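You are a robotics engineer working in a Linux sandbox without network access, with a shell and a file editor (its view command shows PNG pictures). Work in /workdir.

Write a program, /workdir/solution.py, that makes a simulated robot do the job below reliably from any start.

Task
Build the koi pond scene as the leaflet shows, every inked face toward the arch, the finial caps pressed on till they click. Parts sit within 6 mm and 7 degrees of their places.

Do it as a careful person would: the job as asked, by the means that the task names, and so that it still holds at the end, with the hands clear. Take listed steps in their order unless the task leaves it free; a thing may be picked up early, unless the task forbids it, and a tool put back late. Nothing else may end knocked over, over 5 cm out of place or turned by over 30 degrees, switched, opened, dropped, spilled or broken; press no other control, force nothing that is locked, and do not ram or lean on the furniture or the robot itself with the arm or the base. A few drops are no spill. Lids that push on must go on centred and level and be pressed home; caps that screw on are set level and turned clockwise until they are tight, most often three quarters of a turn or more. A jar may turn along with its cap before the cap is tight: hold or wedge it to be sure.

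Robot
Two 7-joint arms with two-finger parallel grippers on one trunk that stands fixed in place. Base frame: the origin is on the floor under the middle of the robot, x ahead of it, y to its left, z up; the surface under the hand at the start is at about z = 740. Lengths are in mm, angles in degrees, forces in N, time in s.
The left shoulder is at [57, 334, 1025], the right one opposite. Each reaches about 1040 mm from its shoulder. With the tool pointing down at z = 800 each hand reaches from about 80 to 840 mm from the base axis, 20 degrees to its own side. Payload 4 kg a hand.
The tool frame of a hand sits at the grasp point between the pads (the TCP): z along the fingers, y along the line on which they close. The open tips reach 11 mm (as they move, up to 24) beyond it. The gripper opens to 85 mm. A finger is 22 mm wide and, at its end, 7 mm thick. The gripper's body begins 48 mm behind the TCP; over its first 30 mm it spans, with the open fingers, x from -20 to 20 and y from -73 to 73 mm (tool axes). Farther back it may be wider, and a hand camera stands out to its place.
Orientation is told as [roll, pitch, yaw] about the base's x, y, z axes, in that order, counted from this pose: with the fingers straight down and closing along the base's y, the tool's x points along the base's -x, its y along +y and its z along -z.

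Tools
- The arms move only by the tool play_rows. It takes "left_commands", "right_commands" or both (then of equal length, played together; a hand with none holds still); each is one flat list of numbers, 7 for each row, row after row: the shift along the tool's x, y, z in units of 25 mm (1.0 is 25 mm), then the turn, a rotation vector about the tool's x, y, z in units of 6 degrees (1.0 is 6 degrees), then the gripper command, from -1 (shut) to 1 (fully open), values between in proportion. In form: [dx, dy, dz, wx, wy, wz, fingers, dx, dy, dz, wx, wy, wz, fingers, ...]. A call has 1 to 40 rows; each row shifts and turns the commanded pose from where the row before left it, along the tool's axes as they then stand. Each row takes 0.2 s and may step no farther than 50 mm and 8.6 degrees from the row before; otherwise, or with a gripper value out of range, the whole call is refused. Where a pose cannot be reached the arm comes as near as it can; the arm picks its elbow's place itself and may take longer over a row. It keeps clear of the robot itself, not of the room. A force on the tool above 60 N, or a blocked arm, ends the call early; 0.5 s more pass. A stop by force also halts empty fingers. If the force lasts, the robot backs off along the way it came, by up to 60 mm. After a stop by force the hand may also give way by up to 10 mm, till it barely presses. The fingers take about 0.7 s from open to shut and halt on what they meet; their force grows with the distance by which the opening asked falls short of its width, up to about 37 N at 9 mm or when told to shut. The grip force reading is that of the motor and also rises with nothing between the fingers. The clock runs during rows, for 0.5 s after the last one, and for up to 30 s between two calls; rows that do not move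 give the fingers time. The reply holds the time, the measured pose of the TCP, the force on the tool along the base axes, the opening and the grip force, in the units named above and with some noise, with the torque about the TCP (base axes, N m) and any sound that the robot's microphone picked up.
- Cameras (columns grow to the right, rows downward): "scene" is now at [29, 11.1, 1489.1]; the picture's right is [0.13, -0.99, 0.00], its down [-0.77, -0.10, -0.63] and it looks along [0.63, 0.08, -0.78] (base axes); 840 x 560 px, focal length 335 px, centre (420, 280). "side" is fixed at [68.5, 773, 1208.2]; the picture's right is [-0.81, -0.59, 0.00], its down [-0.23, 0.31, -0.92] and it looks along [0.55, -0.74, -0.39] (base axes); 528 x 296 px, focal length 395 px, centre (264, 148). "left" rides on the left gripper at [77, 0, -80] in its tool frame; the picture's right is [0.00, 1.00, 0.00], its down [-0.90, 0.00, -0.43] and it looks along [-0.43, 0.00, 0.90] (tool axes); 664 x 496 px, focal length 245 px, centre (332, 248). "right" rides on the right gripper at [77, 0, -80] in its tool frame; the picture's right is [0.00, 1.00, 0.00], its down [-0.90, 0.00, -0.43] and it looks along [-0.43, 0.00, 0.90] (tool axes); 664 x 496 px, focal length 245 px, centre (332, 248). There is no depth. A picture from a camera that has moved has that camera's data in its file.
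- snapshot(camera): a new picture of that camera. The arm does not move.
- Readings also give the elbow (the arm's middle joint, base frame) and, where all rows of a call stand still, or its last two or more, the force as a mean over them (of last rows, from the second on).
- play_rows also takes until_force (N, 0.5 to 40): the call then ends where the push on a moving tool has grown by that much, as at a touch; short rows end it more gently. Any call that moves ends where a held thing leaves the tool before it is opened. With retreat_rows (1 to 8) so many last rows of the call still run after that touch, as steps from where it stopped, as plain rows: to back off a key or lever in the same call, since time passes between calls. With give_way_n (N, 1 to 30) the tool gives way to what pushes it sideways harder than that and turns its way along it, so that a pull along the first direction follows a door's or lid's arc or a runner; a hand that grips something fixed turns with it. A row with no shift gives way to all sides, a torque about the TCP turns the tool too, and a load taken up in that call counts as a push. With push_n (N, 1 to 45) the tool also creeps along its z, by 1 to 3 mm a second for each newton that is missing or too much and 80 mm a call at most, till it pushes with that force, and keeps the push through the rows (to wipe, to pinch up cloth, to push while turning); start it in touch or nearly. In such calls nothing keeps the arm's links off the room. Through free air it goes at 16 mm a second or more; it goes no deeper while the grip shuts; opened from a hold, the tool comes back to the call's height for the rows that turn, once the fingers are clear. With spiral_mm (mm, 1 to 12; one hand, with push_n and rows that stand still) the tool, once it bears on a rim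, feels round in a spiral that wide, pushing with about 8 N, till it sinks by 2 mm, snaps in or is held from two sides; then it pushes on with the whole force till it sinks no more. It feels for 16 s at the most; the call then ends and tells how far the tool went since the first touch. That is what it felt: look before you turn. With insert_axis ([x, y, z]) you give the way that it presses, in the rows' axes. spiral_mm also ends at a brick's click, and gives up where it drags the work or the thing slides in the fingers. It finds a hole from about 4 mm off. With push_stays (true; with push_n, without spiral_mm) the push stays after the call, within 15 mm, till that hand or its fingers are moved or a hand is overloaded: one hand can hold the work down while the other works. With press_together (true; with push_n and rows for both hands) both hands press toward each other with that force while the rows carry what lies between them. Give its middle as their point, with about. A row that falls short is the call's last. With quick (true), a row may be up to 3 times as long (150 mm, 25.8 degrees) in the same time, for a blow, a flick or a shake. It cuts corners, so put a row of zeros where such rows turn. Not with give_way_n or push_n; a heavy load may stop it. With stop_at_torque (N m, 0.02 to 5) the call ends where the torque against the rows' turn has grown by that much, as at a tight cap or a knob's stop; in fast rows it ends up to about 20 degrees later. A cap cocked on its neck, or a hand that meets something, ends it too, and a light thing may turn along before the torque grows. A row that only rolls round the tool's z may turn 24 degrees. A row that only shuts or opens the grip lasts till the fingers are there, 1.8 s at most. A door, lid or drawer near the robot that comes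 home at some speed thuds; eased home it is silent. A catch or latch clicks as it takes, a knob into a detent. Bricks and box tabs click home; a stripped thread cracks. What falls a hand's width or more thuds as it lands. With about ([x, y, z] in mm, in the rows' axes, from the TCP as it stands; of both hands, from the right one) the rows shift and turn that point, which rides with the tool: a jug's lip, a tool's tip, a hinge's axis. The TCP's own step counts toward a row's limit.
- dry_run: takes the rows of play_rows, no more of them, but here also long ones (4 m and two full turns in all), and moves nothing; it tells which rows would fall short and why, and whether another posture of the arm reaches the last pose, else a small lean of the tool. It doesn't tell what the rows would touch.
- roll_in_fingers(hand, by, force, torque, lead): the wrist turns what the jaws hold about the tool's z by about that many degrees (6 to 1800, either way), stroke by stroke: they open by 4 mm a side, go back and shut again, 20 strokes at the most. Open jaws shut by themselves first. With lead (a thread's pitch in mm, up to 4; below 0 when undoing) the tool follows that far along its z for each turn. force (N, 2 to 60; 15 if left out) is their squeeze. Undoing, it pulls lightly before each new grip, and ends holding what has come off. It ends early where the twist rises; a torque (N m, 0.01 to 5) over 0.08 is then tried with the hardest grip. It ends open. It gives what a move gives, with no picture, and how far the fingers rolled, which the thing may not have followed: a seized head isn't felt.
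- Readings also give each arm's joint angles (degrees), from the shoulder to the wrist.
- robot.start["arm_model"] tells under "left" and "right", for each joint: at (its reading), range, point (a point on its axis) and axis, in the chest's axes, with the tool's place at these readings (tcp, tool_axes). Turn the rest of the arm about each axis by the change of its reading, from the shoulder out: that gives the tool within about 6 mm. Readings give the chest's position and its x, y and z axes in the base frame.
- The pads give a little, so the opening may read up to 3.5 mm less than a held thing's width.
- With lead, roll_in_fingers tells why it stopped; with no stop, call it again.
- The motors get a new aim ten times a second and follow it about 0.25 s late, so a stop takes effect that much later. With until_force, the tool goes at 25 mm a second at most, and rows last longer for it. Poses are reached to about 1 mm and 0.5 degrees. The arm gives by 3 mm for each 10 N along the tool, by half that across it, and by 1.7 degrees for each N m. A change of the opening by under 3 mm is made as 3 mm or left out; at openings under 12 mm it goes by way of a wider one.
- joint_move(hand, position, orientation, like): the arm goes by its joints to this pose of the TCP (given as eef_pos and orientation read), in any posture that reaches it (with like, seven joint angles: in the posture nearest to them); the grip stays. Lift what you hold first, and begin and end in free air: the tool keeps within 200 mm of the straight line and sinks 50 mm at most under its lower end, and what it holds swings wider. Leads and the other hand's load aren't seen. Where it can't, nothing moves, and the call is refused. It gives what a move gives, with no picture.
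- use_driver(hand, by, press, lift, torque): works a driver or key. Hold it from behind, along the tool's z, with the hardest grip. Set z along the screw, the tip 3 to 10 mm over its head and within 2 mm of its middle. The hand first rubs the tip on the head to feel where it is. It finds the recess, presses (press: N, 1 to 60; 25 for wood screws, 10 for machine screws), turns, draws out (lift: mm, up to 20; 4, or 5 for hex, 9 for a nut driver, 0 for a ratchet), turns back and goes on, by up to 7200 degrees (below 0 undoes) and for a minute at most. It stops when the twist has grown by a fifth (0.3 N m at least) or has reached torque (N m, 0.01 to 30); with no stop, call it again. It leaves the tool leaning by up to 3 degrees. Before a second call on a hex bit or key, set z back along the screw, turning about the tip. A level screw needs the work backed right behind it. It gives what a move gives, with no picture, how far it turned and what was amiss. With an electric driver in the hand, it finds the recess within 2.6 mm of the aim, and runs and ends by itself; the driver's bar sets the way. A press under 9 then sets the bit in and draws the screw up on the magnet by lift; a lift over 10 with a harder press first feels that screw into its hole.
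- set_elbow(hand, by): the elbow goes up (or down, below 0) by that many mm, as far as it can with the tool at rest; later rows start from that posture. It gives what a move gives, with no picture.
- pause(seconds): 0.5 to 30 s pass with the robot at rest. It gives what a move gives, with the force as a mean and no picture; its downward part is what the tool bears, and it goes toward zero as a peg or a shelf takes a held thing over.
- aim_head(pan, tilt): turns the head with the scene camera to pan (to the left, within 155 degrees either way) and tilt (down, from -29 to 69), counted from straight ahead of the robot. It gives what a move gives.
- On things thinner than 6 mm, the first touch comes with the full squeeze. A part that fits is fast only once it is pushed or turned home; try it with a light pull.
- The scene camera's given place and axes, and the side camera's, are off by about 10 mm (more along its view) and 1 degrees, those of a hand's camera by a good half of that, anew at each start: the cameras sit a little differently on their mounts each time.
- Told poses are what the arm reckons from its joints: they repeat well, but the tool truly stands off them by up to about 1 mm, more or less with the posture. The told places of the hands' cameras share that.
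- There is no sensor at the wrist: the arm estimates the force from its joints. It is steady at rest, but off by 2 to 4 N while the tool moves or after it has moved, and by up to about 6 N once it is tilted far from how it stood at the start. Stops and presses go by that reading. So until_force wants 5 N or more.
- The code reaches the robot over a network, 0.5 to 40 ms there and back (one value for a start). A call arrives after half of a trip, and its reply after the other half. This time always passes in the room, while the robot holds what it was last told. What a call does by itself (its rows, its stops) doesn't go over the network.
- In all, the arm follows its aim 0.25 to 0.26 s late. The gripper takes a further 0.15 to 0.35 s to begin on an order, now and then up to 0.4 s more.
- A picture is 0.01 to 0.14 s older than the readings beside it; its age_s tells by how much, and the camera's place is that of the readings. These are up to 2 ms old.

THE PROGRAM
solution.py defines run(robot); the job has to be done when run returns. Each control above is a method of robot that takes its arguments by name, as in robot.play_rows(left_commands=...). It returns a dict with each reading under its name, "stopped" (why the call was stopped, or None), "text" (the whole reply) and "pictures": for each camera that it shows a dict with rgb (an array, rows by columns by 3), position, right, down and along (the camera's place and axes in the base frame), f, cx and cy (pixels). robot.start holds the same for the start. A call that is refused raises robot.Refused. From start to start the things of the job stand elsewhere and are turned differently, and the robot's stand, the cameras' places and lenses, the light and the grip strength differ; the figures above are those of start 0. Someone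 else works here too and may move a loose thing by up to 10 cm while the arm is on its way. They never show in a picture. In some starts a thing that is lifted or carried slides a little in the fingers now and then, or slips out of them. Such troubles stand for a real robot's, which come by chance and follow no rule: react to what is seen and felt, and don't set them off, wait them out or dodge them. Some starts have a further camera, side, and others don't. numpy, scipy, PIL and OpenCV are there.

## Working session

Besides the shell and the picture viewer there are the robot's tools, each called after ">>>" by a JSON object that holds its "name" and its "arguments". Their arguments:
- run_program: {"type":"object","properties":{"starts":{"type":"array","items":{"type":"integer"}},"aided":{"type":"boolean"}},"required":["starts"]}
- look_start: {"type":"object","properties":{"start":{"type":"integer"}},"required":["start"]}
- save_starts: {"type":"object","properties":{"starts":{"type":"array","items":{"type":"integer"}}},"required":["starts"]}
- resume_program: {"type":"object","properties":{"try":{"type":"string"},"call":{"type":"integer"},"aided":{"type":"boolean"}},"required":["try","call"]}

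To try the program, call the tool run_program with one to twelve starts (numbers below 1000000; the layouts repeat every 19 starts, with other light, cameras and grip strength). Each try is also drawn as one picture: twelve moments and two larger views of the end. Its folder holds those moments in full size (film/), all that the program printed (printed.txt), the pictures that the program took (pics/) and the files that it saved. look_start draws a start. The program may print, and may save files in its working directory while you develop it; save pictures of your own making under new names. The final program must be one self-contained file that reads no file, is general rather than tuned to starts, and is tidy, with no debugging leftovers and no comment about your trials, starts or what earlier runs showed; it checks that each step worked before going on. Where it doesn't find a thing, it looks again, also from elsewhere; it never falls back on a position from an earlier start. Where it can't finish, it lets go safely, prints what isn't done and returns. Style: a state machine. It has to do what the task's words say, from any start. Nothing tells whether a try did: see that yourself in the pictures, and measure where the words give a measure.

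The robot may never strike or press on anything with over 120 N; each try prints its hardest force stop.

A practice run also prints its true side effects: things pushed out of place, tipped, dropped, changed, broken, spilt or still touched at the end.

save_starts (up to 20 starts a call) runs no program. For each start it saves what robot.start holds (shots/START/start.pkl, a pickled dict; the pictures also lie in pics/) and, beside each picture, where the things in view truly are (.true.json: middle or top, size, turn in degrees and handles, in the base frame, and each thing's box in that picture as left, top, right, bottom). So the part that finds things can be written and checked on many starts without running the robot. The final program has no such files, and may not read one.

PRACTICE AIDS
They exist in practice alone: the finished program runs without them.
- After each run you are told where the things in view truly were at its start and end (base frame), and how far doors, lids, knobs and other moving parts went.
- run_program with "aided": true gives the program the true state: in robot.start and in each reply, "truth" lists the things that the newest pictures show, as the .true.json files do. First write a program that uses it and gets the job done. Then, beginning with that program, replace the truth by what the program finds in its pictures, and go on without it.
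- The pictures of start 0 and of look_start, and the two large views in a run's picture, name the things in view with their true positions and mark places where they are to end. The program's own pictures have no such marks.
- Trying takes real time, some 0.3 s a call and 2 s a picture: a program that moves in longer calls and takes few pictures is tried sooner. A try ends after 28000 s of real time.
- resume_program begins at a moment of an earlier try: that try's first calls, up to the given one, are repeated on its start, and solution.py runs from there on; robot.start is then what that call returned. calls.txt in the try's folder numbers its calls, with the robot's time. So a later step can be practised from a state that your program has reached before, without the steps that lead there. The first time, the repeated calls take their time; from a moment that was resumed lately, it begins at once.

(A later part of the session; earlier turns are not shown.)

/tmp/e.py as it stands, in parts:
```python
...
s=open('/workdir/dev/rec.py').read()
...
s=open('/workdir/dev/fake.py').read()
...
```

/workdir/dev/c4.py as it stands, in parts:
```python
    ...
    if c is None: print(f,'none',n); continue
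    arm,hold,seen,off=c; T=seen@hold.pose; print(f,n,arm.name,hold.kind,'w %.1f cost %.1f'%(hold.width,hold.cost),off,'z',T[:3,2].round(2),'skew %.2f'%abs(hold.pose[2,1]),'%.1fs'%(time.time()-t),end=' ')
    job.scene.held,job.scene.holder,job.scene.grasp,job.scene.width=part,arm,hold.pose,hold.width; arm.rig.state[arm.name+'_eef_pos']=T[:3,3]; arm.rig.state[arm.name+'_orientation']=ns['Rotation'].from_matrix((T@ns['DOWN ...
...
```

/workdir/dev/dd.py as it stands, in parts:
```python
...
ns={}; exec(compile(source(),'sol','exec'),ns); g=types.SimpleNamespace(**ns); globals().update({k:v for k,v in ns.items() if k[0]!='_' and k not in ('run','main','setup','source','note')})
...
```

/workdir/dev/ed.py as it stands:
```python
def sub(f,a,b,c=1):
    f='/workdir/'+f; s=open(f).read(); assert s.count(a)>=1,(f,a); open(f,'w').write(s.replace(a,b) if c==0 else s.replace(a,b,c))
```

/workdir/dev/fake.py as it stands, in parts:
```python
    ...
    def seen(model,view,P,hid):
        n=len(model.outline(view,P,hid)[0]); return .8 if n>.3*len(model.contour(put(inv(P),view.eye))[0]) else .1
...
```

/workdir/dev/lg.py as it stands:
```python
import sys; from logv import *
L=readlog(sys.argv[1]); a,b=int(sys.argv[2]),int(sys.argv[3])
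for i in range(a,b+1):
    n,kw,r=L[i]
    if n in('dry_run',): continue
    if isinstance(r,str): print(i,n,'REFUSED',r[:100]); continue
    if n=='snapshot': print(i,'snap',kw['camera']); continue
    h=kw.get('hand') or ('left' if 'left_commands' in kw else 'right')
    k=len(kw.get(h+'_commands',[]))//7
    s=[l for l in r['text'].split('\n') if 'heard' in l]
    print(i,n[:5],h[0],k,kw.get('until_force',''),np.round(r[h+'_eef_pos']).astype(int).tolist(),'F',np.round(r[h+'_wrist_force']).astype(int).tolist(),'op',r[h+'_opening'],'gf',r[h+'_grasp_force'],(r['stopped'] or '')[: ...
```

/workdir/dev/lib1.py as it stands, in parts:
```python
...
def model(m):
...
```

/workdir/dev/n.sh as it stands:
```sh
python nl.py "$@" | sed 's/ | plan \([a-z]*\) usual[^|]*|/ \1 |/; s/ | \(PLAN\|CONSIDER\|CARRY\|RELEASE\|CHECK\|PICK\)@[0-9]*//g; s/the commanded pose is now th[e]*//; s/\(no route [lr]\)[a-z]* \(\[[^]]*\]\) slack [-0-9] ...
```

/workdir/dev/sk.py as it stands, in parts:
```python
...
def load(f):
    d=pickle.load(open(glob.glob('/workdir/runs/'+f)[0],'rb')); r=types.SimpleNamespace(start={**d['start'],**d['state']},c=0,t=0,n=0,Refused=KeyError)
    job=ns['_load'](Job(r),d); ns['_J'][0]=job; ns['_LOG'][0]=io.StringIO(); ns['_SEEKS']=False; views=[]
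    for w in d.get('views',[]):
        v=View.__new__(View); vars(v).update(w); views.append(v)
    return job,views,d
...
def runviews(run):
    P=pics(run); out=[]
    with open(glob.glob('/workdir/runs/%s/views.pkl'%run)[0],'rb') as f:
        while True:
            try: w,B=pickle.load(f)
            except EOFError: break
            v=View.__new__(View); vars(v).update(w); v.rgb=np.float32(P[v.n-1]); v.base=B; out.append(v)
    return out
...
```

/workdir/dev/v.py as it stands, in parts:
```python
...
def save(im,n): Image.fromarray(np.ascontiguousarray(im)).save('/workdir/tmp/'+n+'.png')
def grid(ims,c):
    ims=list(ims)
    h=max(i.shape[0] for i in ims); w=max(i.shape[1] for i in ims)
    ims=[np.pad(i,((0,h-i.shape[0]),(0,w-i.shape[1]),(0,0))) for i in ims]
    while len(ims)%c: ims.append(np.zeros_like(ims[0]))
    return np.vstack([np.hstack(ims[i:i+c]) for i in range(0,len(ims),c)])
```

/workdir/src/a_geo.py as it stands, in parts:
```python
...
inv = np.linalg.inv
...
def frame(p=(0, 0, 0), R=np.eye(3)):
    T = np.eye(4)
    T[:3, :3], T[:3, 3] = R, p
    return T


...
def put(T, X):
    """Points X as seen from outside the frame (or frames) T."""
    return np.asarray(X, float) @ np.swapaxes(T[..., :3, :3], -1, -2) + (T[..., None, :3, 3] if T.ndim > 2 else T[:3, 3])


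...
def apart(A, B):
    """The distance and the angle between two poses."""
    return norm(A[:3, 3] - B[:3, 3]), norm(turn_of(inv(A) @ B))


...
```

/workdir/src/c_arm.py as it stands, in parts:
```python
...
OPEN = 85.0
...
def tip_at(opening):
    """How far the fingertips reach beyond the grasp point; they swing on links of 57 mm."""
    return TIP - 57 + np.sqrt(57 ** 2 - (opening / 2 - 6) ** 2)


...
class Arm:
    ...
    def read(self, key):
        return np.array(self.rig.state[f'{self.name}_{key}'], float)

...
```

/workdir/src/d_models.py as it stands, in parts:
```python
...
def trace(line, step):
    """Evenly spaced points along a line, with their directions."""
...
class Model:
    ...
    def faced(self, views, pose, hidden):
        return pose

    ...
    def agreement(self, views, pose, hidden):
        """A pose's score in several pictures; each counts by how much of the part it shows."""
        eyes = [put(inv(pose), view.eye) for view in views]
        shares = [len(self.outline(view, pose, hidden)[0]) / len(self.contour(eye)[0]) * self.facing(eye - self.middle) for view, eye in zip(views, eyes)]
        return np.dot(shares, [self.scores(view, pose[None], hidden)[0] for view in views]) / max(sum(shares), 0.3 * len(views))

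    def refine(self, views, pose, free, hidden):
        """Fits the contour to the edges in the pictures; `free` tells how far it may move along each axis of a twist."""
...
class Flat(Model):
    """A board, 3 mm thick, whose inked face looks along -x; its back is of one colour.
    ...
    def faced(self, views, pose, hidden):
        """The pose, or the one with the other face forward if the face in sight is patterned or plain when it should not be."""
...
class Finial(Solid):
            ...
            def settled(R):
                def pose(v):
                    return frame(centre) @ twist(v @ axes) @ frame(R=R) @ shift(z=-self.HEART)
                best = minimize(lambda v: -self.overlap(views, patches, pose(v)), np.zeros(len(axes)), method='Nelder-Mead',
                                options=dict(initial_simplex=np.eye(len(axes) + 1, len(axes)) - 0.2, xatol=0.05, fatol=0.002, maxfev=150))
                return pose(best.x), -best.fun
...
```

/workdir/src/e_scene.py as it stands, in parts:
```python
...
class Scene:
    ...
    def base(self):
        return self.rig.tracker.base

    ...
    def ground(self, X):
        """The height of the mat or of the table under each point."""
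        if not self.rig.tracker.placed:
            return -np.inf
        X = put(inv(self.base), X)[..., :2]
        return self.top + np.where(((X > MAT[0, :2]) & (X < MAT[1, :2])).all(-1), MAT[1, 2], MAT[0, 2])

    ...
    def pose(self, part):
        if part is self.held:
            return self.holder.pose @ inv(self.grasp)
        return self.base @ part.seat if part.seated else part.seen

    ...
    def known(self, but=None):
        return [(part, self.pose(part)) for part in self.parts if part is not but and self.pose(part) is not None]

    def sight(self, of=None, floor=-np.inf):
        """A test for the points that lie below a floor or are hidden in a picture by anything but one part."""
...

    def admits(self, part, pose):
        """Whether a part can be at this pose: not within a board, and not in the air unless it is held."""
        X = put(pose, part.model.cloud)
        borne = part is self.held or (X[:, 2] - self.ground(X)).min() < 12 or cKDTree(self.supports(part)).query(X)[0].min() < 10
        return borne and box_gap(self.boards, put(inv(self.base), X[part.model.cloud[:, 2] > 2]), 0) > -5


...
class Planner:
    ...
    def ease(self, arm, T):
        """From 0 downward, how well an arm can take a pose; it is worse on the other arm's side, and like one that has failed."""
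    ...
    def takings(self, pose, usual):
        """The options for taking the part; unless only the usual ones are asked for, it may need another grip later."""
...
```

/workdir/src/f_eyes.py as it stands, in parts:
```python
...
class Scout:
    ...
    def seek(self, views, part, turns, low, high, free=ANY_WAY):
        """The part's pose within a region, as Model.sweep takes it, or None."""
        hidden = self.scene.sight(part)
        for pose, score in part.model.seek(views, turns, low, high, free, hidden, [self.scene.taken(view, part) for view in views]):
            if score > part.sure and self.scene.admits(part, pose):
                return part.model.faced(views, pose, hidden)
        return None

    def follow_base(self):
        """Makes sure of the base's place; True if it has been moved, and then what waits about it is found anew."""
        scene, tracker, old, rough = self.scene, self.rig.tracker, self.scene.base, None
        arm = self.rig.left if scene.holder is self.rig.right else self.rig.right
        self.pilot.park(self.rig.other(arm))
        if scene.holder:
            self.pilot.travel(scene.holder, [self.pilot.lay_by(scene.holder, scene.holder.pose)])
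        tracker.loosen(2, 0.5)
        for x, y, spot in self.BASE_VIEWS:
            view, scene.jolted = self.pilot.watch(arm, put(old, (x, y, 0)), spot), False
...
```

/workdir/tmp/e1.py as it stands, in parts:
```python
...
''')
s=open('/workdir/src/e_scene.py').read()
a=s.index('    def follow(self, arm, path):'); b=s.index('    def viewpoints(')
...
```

```bash
cd /workdir/dev; PYTHONPATH=.:$PYTHONPATH python - <<'E'
from ed import sub
sub('src/e_scene.py','''    def admits(self, part, pose):''','''    def settled(self, part, pose):
        """The likest pose in which a flat part is borne by the boards and the ground under it."""
        X = put(pose, np.vstack([part.model.cloud, trace(part.model.polygon, 1.0)[0]]))
        centre, up = X[:len(part.model.cloud)].mean(0), pose[:3, 0] * np.sign(pose[2, 0])
        under, floor = put(inv(self.base), X)[:, :2], self.ground(X)
        for low, high in self.boards:
            floor[((under > low[:2]) & (under < high[:2])).all(1)] = self.top + high[2]
        planes = ConvexHull(np.vstack([np.c_[X[:, :2], floor] - centre, (0, 0, -500)])).equations
        planes = planes[planes[:, 2] > 0.2]
        heights = -planes[:, 3] / planes[:, 2]
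        normal, offset = np.split(max(planes[heights < heights.min() + 1.5], key=lambda plane: plane[:3] @ up), [3])
        return frame(centre + (Flat.HALF - offset) * normal, Rotation.align_vectors([normal], [up])[0].as_matrix()) @ frame(-centre) @ pose

    def admits(self, part, pose):''')
sub('src/f_eyes.py','''            if score > part.sure and self.scene.admits(part, pose):
                return part.model.faced(views, pose, hidden)
        return None
''','''            if score > part.sure and self.scene.admits(part, pose):
                return self.settle(views, part, part.model.faced(views, pose, hidden))
        return None

    def settle(self, views, part, pose):
        """Pictures tell a lying board's tilt poorly: gives the pose in which it rests, if they agree with that."""
        if not isinstance(part.model, Flat) or part is self.scene.held or abs(pose[2, 0]) < 0.7:
            return pose
        hidden = self.scene.sight(part)
        rest = self.scene.settled(part, part.model.refine(views, self.scene.settled(part, pose), part.play, hidden))
        agrees = part.model.agreement(views, rest, hidden) > part.model.agreement(views, pose, hidden) - 0.1
        return rest if agrees and apart(pose, rest)[1] < 15 else pose
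''')
E
cat > t14.py <<'E'
from sk import *
for f in sorted(glob.glob('/workdir/runs/02[1-9]*/seek*.pkl'),key=lambda f:(f.split('/')[3],int(f.split('seek')[1].split('_')[0]))):
    try: job,views,d=load(f.split('runs/')[1])
    except Exception as e: continue
    part=job.part
    if part is None or not isinstance(part.model,Flat) or d['held'] or d['found'][1]<.45 or abs(d['found'][0][2,0])<.7 or not part.name.endswith(d['part']): continue
    P=d['found'][0]; s=job.scene; hid=s.sight(part); R=s.settled(part,part.model.refine(views,s.settled(part,P),part.play,hid))
    tilt=lambda P:np.degrees(np.arccos(min(1,abs(P[2,0]))))
    c=lambda P:put(inv(s.base)@P,part.model.cloud.mean(0))
    print(f.split('runs/')[1][:-4].replace('_start','_').ljust(22),part.name.ljust(11),c(P).round(0),'tilt %.1f -> %.1f'%(tilt(P),tilt(R)),'d',(c(R)-c(P)).round(1),'ang %.1f'%apart(P,R)[1],'score %.2f -> %.2f'%(part.model.agreement(views,P,hid),part.model.agreement(views,R,hid)))
E
python t14.py
```

```text
024_1/seek611_14       red koi     [ -60. -222.   -2.] tilt 1.1 -> 0.0 d [0.  0.  0.1] ang 1.1 score 0.82 -> 0.82
026_8/seek244_8        blue wave   [ 48. 154.   0.] tilt 1.3 -> 1.5 d [-0.3  0.1  0.6] ang 0.3 score 0.92 -> 0.92
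026_8/seek580_20       teal wave   [  5. 231.  -2.] tilt 1.2 -> 0.0 d [-0.5 -0.   0.6] ang 1.2 score 0.93 -> 0.92
026_8/seek870_25       green wave  [-45.   8.   2.] tilt 0.5 -> 0.0 d [ 0.3  0.1 -0.4] ang 0.5 score 0.74 -> 0.74
026_8/seek906_26       left lily   [-104.   25.   -4.] tilt 33.6 -> 32.3 d [ 0.3  0.  -0.6] ang 1.6 score 0.68 -> 0.68
026_8/seek931_27       left lily   [-104.   25.   -4.] tilt 33.9 -> 32.4 d [ 0.2 -0.  -0.4] ang 1.6 score 0.69 -> 0.68
026_8/seek1660_34      pebbles     [-89. 150.  -0.] tilt 1.3 -> 1.7 d [-0.4 -0.1  0.9] ang 0.5 score 0.65 -> 0.64
026_8/seek1764_38      green wave  [-42.   9.   2.] tilt 2.8 -> 0.0 d [ 1.2 -0.9 -0.9] ang 2.8 score 0.69 -> 0.62
026_8/seek1782_39      green wave  [-44.   8.   2.] tilt 0.9 -> 0.0 d [ 0.5 -0.1 -0.6] ang 0.9 score 0.69 -> 0.69
026_8/seek1801_40      left lily   [-107.   26.   -5.] tilt 30.2 -> 29.5 d [ 0.2 -0.  -0.5] ang 1.6 score 0.70 -> 0.70
026_8/seek1834_41      left lily   [-113.   36.   -6.] tilt 25.1 -> 25.3 d [ 0.5  0.  -0.9] ang 0.2 score 0.66 -> 0.65
026_8/seek1882_42      left lily   [-114.   37.   -7.] tilt 25.0 -> 24.6 d [ 0.5  0.1 -0.7] ang 0.9 score 0.66 -> 0.66
028_52/seek110_7       left reed   [  -3. -310.   -2.] tilt 2.4 -> 0.0 d [0.1 0.  0.5] ang 2.4 score 0.73 -> 0.72
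028_52/seek148_8       left reed   [  -6. -299.   -2.] tilt 0.9 -> 0.0 d [ 0.  -0.   0.1] ang 0.9 score 0.71 -> 0.71
028_52/seek575_10      green wave  [-120.  210.   -2.] tilt 2.4 -> 0.0 d [-0.3 -0.   0.2] ang 2.4 score 0.83 -> 0.81
029_6/seek190_9        sky         [281. 154.  95.] tilt 30.4 -> 0.0 d [   1.7    1.3 -122.4] ang 30.4 score 0.45 -> 0.20
029_6/seek190_10       sky         [290. 128.  72.] tilt 16.2 -> 0.0 d [ -2.8  -1.3 -99.7] ang 16.2 score 0.50 -> 0.18
029_6/seek229_11       sky         [ 96. 175.   1.] tilt 3.0 -> 1.2 d [-2.5 -0.1 -0.4] ang 2.8 score 0.78 -> 0.66
029_6/seek290_12       sky         [102. 180.   0.] tilt 5.4 -> 4.0 d [ 1.2 -0.1 -0.4] ang 1.4 score 0.85 -> 0.80
029_6/seek355_13       sky         [ 97. 186.   0.] tilt 1.4 -> 1.1 d [-0.1 -0.3 -0.4] ang 0.5 score 0.76 -> 0.76
029_6/seek416_14       sky         [100. 186.   0.] tilt 8.8 -> 7.8 d [ 0.3 -0.3 -0.3] ang 1.3 score 0.82 -> 0.82
029_6/seek477_15       sky         [100. 186.   0.] tilt 8.3 -> 7.8 d [-0.  -0.2 -0.3] ang 0.7 score 0.83 -> 0.83
029_6/seek536_16       sky         [102. 238.  -1.] tilt 0.4 -> 0.0 d [-0.2 -0.1 -0.2] ang 0.4 score 0.74 -> 0.74
029_6/seek597_17       sky         [107. 238.  -1.] tilt 0.6 -> 0.0 d [-0.1 -0.1 -0.3] ang 0.6 score 0.76 -> 0.76
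029_6/seek1046_23      green wave  [-72.  26.   2.] tilt 4.7 -> 0.0 d [-0.4 -0.  -0.6] ang 4.7 score 0.87 -> 0.87
029_6/seek1082_24      green wave  [-91.  25.   2.] tilt 4.6 -> 0.0 d [-0.4 -0.  -0.3] ang 4.6 score 0.88 -> 0.86
029_6/seek1116_25      green wave  [-110.   24.   -6.] tilt 29.3 -> 27.7 d [ 0.2 -0.1 -0.2] ang 1.6 score 0.84 -> 0.84
029_6/seek1140_26      green wave  [-89.  25.   2.] tilt 3.7 -> 0.0 d [-0.2  0.  -0.3] ang 3.7 score 0.88 -> 0.86
029_6/seek1164_27      green wave  [-104.   26.   -5.] tilt 29.3 -> 31.6 d [-0.3  0.   0.4] ang 2.4 score 0.87 -> 0.86
029_6/seek1188_28      green wave  [-112.   26.   -7.] tilt 20.6 -> 25.3 d [-0.   0.1 -0.2] ang 4.7 score 0.88 -> 0.86
029_6/seek1215_29      green wave  [-113.   25.   -8.] tilt 23.4 -> 24.9 d [-0.3  0.3  0.5] ang 1.6 score 0.86 -> 0.85
029_6/seek1255_30      left lily   [-127.    9.  -10.] tilt 27.8 -> 0.0 d [ 1.3  1.6 -8.1] ang 27.8 score 0.69 -> 0.40
029_6/seek1307_31      left lily   [-141.    8.   -9.] tilt 13.3 -> 0.0 d [ 2.7  0.8 -9.8] ang 13.4 score 0.52 -> 0.20
029_6/seek1336_32      left lily   [-141.    8.  -11.] tilt 12.1 -> 0.0 d [ 1.5 -0.2 -7.3] ang 12.2 score 0.52 -> 0.22
029_6/seek1365_33      left lily   [-140.    8.  -12.] tilt 15.0 -> 0.0 d [ 1.3  0.1 -6.6] ang 15.0 score 0.53 -> 0.23
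029_6/seek1397_34      left lily   [-138.   38.  -18.] tilt 45.0 -> 0.0 d [-1.1  0.2 -0.1] ang 45.1 score 0.53 -> 0.23
029_6/seek1450_35      left lily   [-142.   36.  -11.] tilt 7.9 -> 0.0 d [ 2.1 -0.5 -7.5] ang 8.1 score 0.50 -> 0.22
029_6/seek1479_36      left lily   [-142.   36.  -12.] tilt 11.9 -> 0.0 d [ 1.2  0.2 -6.4] ang 12.0 score 0.49 -> 0.23
```

```bash
cd /workdir/dev; sh n.sh 026_start8 850 1000 | sed 's/ | ELBOW [a-z]*//g; s/ | no route [lr] \[[^]]*\]/ nr/g' | cut -c1-420;  sh n.sh 026_start8 1740 1950 | sed 's/ | ELBOW [a-z]*//g; s/ | no route [lr] \[[^]]*\]/ nr/g' | cut -c1-420; cat > t15.py <<'E'
from sk import *
for f in sys.argv[1:]:
    job,views,d=load(f); part=job.part; P=job.scout.settle(views,part,d['found'][0]); part.seen=P; part.failures=0; pl=job.planner; t0=time.time()
    O=sorted(pl.takings(P,False),key=lambda o:-o[0]); print(f,part.name,ns['rel'](P).round(),'options',len(O),'holds',len(part.other_holds),'%.1fs'%(time.time()-t0)); seen=set()
    for w,(arm,h,tw,off),st in O:
        k=(h.kind,round(h.width),tuple(put(h.pose,(0,0,tip_at(h.width))).round()//6))
        if k in seen: continue
        seen.add(k); print('   %.1f'%w,arm.name,h.kind,'w %.1f cost %.1f'%(h.width,h.cost),put(h.pose,(0,0,tip_at(h.width))).round(),'z',st[0][1][:3,2].round(2),'room %.1f'%pl.room(min(round(h.width+part.spare),OPEN))(st[0][1]),'ease %.1f'%pl.ease(*st[0]))
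        if len(seen)>4: break
E
python t15.py 026_start8/seek906_26.pkl 026_start8/seek870_25.pkl 029_start6/seek1116_25.pkl 029_start6/seek1046_23.pkl 029_start6/seek822_19.pkl
```

```text
 | DROPPED green wave [-50 1 35]
851 RECOVER green wave the green wave slipped out
851 LOCATE green wave | seek green wave 4 0.74 [-56 8.6 1.9 127 -2.1 126] low 19.6
870 RECOVER green wave there is no way to hold the green wave | REORIENT@870 | FOLLOW@874
874 LOCATE left lily 0.80 right | DROPPED left lily [-56 26 92]
889 RECOVER left lily the left lily slipped out
889 LOCATE left lily | seek lily 4 0.68 [-89 30 6.1 7.8 -123 17] low 1.1 | plan right edges w 44.0 off 0 tips [-0.8 0 25] z [0.6 0 -0.8] part [-89 30 6.1 7.8 -123 17] 0.67
914 RECOVER left lily the fingers met something at the left lily
914 LOCATE left lily | seek lily 4 0.69 [-89 30 5.9 6.1 -123 18] low 0.9 | plan right edges w 44.0 off 0 tips [-0.8 0 25] z [0.6 0 -0.8] part [-89 30 5.9 6.1 -123 18] 0.79
939 RECOVER left lily the fingers met something at the left lily | REORIENT@939 | FOLLOW@944
944 LOCATE right lily 0.79 right A 0.72 I A 0.69 I A 0.72 I | REORIENT@983 | FOLLOW@990 nr
 | seek white koi 3 0.54 [219 -62 42 -13 -89 -139] low 50.2
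1743 RECOVER white koi there is no way to hold the white koi
1743 LOCATE green wave | seek green wave 4 0.69 [-53 9.6 1.9 0.6 88 -2.7] low 18.5
1764 RECOVER green wave there is no way to hold the green wave
1764 LOCATE green wave | seek green wave 4 0.69 [-55 8.7 1.9 125 -2.2 127] low 20.1
1782 RECOVER green wave there is no way to hold the green wave
1782 LOCATE left lily | seek lily 4 0.70 [-92 31 3.7 6.9 -119 19] low 1.0 | plan right edges w 8.1 off 0 tips [1.5 -28 27] z [0.5 0 -0.9] part [-92 31 3.7 6.9 -119 19] | SWING right 0.74
1817 RECOVER left lily the fingers missed the left lily
1817 LOCATE left lily | seek lily 4 0.66 [-98 46 0.5 19 -112 31] low 1.6 | plan right edges w 8.1 off 0 tips [1.5 -28 27] z [0.4 0 -0.9] part [-98 46 0.5 19 -112 31] nr | unrolled right 0.67
1851 RECOVER left lily the fingers missed the left lily
1851 LOCATE left lily nr | SWING right | seek lily 4 0.66 [-100 47 0 22 -111 33] low 1.1 | plan right edges w 20.0 off 0 tips [1.4 0 4.3] z [0.4 0 -0.9] part [-100 47 0 22 -111 33] 0.68
1891 PRESENT left lily | seek lily 2 0.55 [-57 -57 254 8.1 -12 -97] low 260.0 | HAND_OVER@1902 | left {} row 2: the held thing left the tool;  [] F [-1.5, -0.9, 0.2] op 2.9 z 1075.9 A nr 0.73 I A 0.74 I A nr 0.69 I
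026_start8/seek906_26.pkl left lily [ -89.   30.    5.    7. -121.   17.] options 230 holds 1090 5.9s
   6.7 right edges w 44.0 cost 3.8 [ 2.  0. 22.] z [ 0.53 -0.   -0.85] room 7.5 ease -2.4
   6.7 right edges w 16.0 cost 3.8 [  1.   0. -17.] z [ 0.53 -0.   -0.85] room 6.4 ease -2.5
   6.6 right edges w 44.0 cost 3.9 [ 2.  0. 25.] z [ 0.53 -0.   -0.85] room 6.9 ease -2.3
   6.3 right edges w 16.0 cost 4.2 [  1.   0. -20.] z [ 0.53 -0.   -0.85] room 7.5 ease -2.5
   5.1 right edges w 8.1 cost 3.6 [  2. -28.  27.] z [ 0.53 -0.   -0.85] room 4.2 ease -4.4
026_start8/seek870_25.pkl green wave [-56.   9.   2. 126.  -2. 126.] options 0 holds 2463 5.0s
029_start6/seek1116_25.pkl green wave [-100.   24.   -1.    0. -118.   -0.] options 0 holds 2463 6.0s
029_start6/seek1046_23.pkl green wave [-62.  26.   2.  -0. -90.  -0.] options 120 holds 2463 4.1s
   6.4 left edges w 36.5 cost 4.3 [ 2. 77. 18.] z [-0.  0. -1.] room 5.7 ease -0.4
   6.0 left edges w 36.5 cost 4.7 [ 2. 80. 18.] z [-0.  0. -1.] room 5.7 ease -0.4
   5.2 left edges w 36.5 cost 5.5 [ 2. 86. 18.] z [-0.  0. -1.] room 5.7 ease -0.4
   4.4 left edges w 36.5 cost 6.3 [ 2. 92. 18.] z [-0.  0. -1.] room 5.7 ease -0.4
   3.7 left edges w 50.0 cost 2.7 [  1. -26.  11.] z [-0.  0. -1.] room 1.4 ease -0.5
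029_start6/seek822_19.pkl yellow koi [-29. -14.  11. -15.  39.  25.] options 84 holds 1302 3.3s
   6.5 left edges w 14.6 cost 3.5 [-1. 32. 36.] z [ 0.69  0.3  -0.66] room 10.1 ease -1.3
   6.0 left edges w 20.0 cost 4.0 [-2.  0.  8.] z [ 0.69  0.3  -0.66] room 6.9 ease -1.2
   5.9 left edges w 20.0 cost 4.1 [-2.  0.  5.] z [ 0.69  0.3  -0.66] room 6.0 ease -1.2
   5.2 left edges w 27.4 cost 1.7 [-1.  9. 23.] z [ 0.69  0.3  -0.66] room 4.5 ease -1.3
   2.5 left edges w 20.0 cost 4.3 [-2.  0. -1.] z [ 0.69  0.3  -0.66] room 2.8 ease -1.2
```

```bash
cd /workdir/dev; python lg.py 026_start8 906 914 | cut -c1-200; python lg.py 026_start8 934 939 | cut -c1-200; python - <<'E'
from sk import *
job,views,d=load('026_start8/seek906_26.pkl'); print([(p.name,ns['rel'](T)[:3].round()) for p,T in job.scene.known()][-6:], job.scene.base[:3,3])
V=runviews('026_start8'); L=open('/workdir/runs/026_start8/notes.txt').read().split('\n')
n=[int(l.split('#')[1].split()[0]) for l in L if ' look ' in l and 905<int(l.split()[0])<915]; print(n)
ims=[np.uint8(v.rgb) for v in V if v.n in n][-2:]
save(grid(ims,2),'a')
E
```

```text
906 snap right
908 play_ r 15  [398, 144, 831] F [-1, 0, 1] op 61.2 gf 0.1 
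909 pause r 0  [398, 144, 831] F [-1, 0, 1] op 61.2 gf 0.2 
910 snap right
911 play_ r 4  [419, 142, 799] F [0, 0, 0] op 61.2 gf 0.0 
912 play_ r 11 6 [426, 144, 791] F [1, -1, 2] op 61.7 gf 0.0 stopped in row 7 (right hand): the force on the tool changed by as muc
913 play_ r 1  [424, 143, 793] F [1, 0, -1] op 61.2 gf 0.3 
914 play_ r 2  [416, 143, 807] F [1, 1, 0] op 61.2 gf 0.0 
934 pause r 0  [399, 147, 830] F [0, 0, 0] op 61.2 gf 0.1 
935 snap right
936 play_ r 4  [422, 146, 798] F [-2, 0, 0] op 61.2 gf 0.0 
937 play_ r 11 6 [428, 146, 792] F [0, -1, 1] op 61.2 gf 0.1 stopped in row 7 (right hand): the force on the tool changed by as muc
938 play_ r 1  [425, 146, 794] F [0, -1, 0] op 61.2 gf 0.0 
939 play_ r 2  [416, 145, 805] F [2, 0, 0] op 61.2 gf 0.1 
[('red koi', array([-19., -50.,   0.])), ('green wave', array([-56.,   8.,   2.])), ('right lily', array([ -66., -195.,   -3.])), ('pebbles', array([-136.,  234.,   -3.])), ('left post', array([  77., -315.,   -3.])), ('right post', array([  81., -262.,   -3.]))] [555.64 128.5  768.64]
[133, 134]
```

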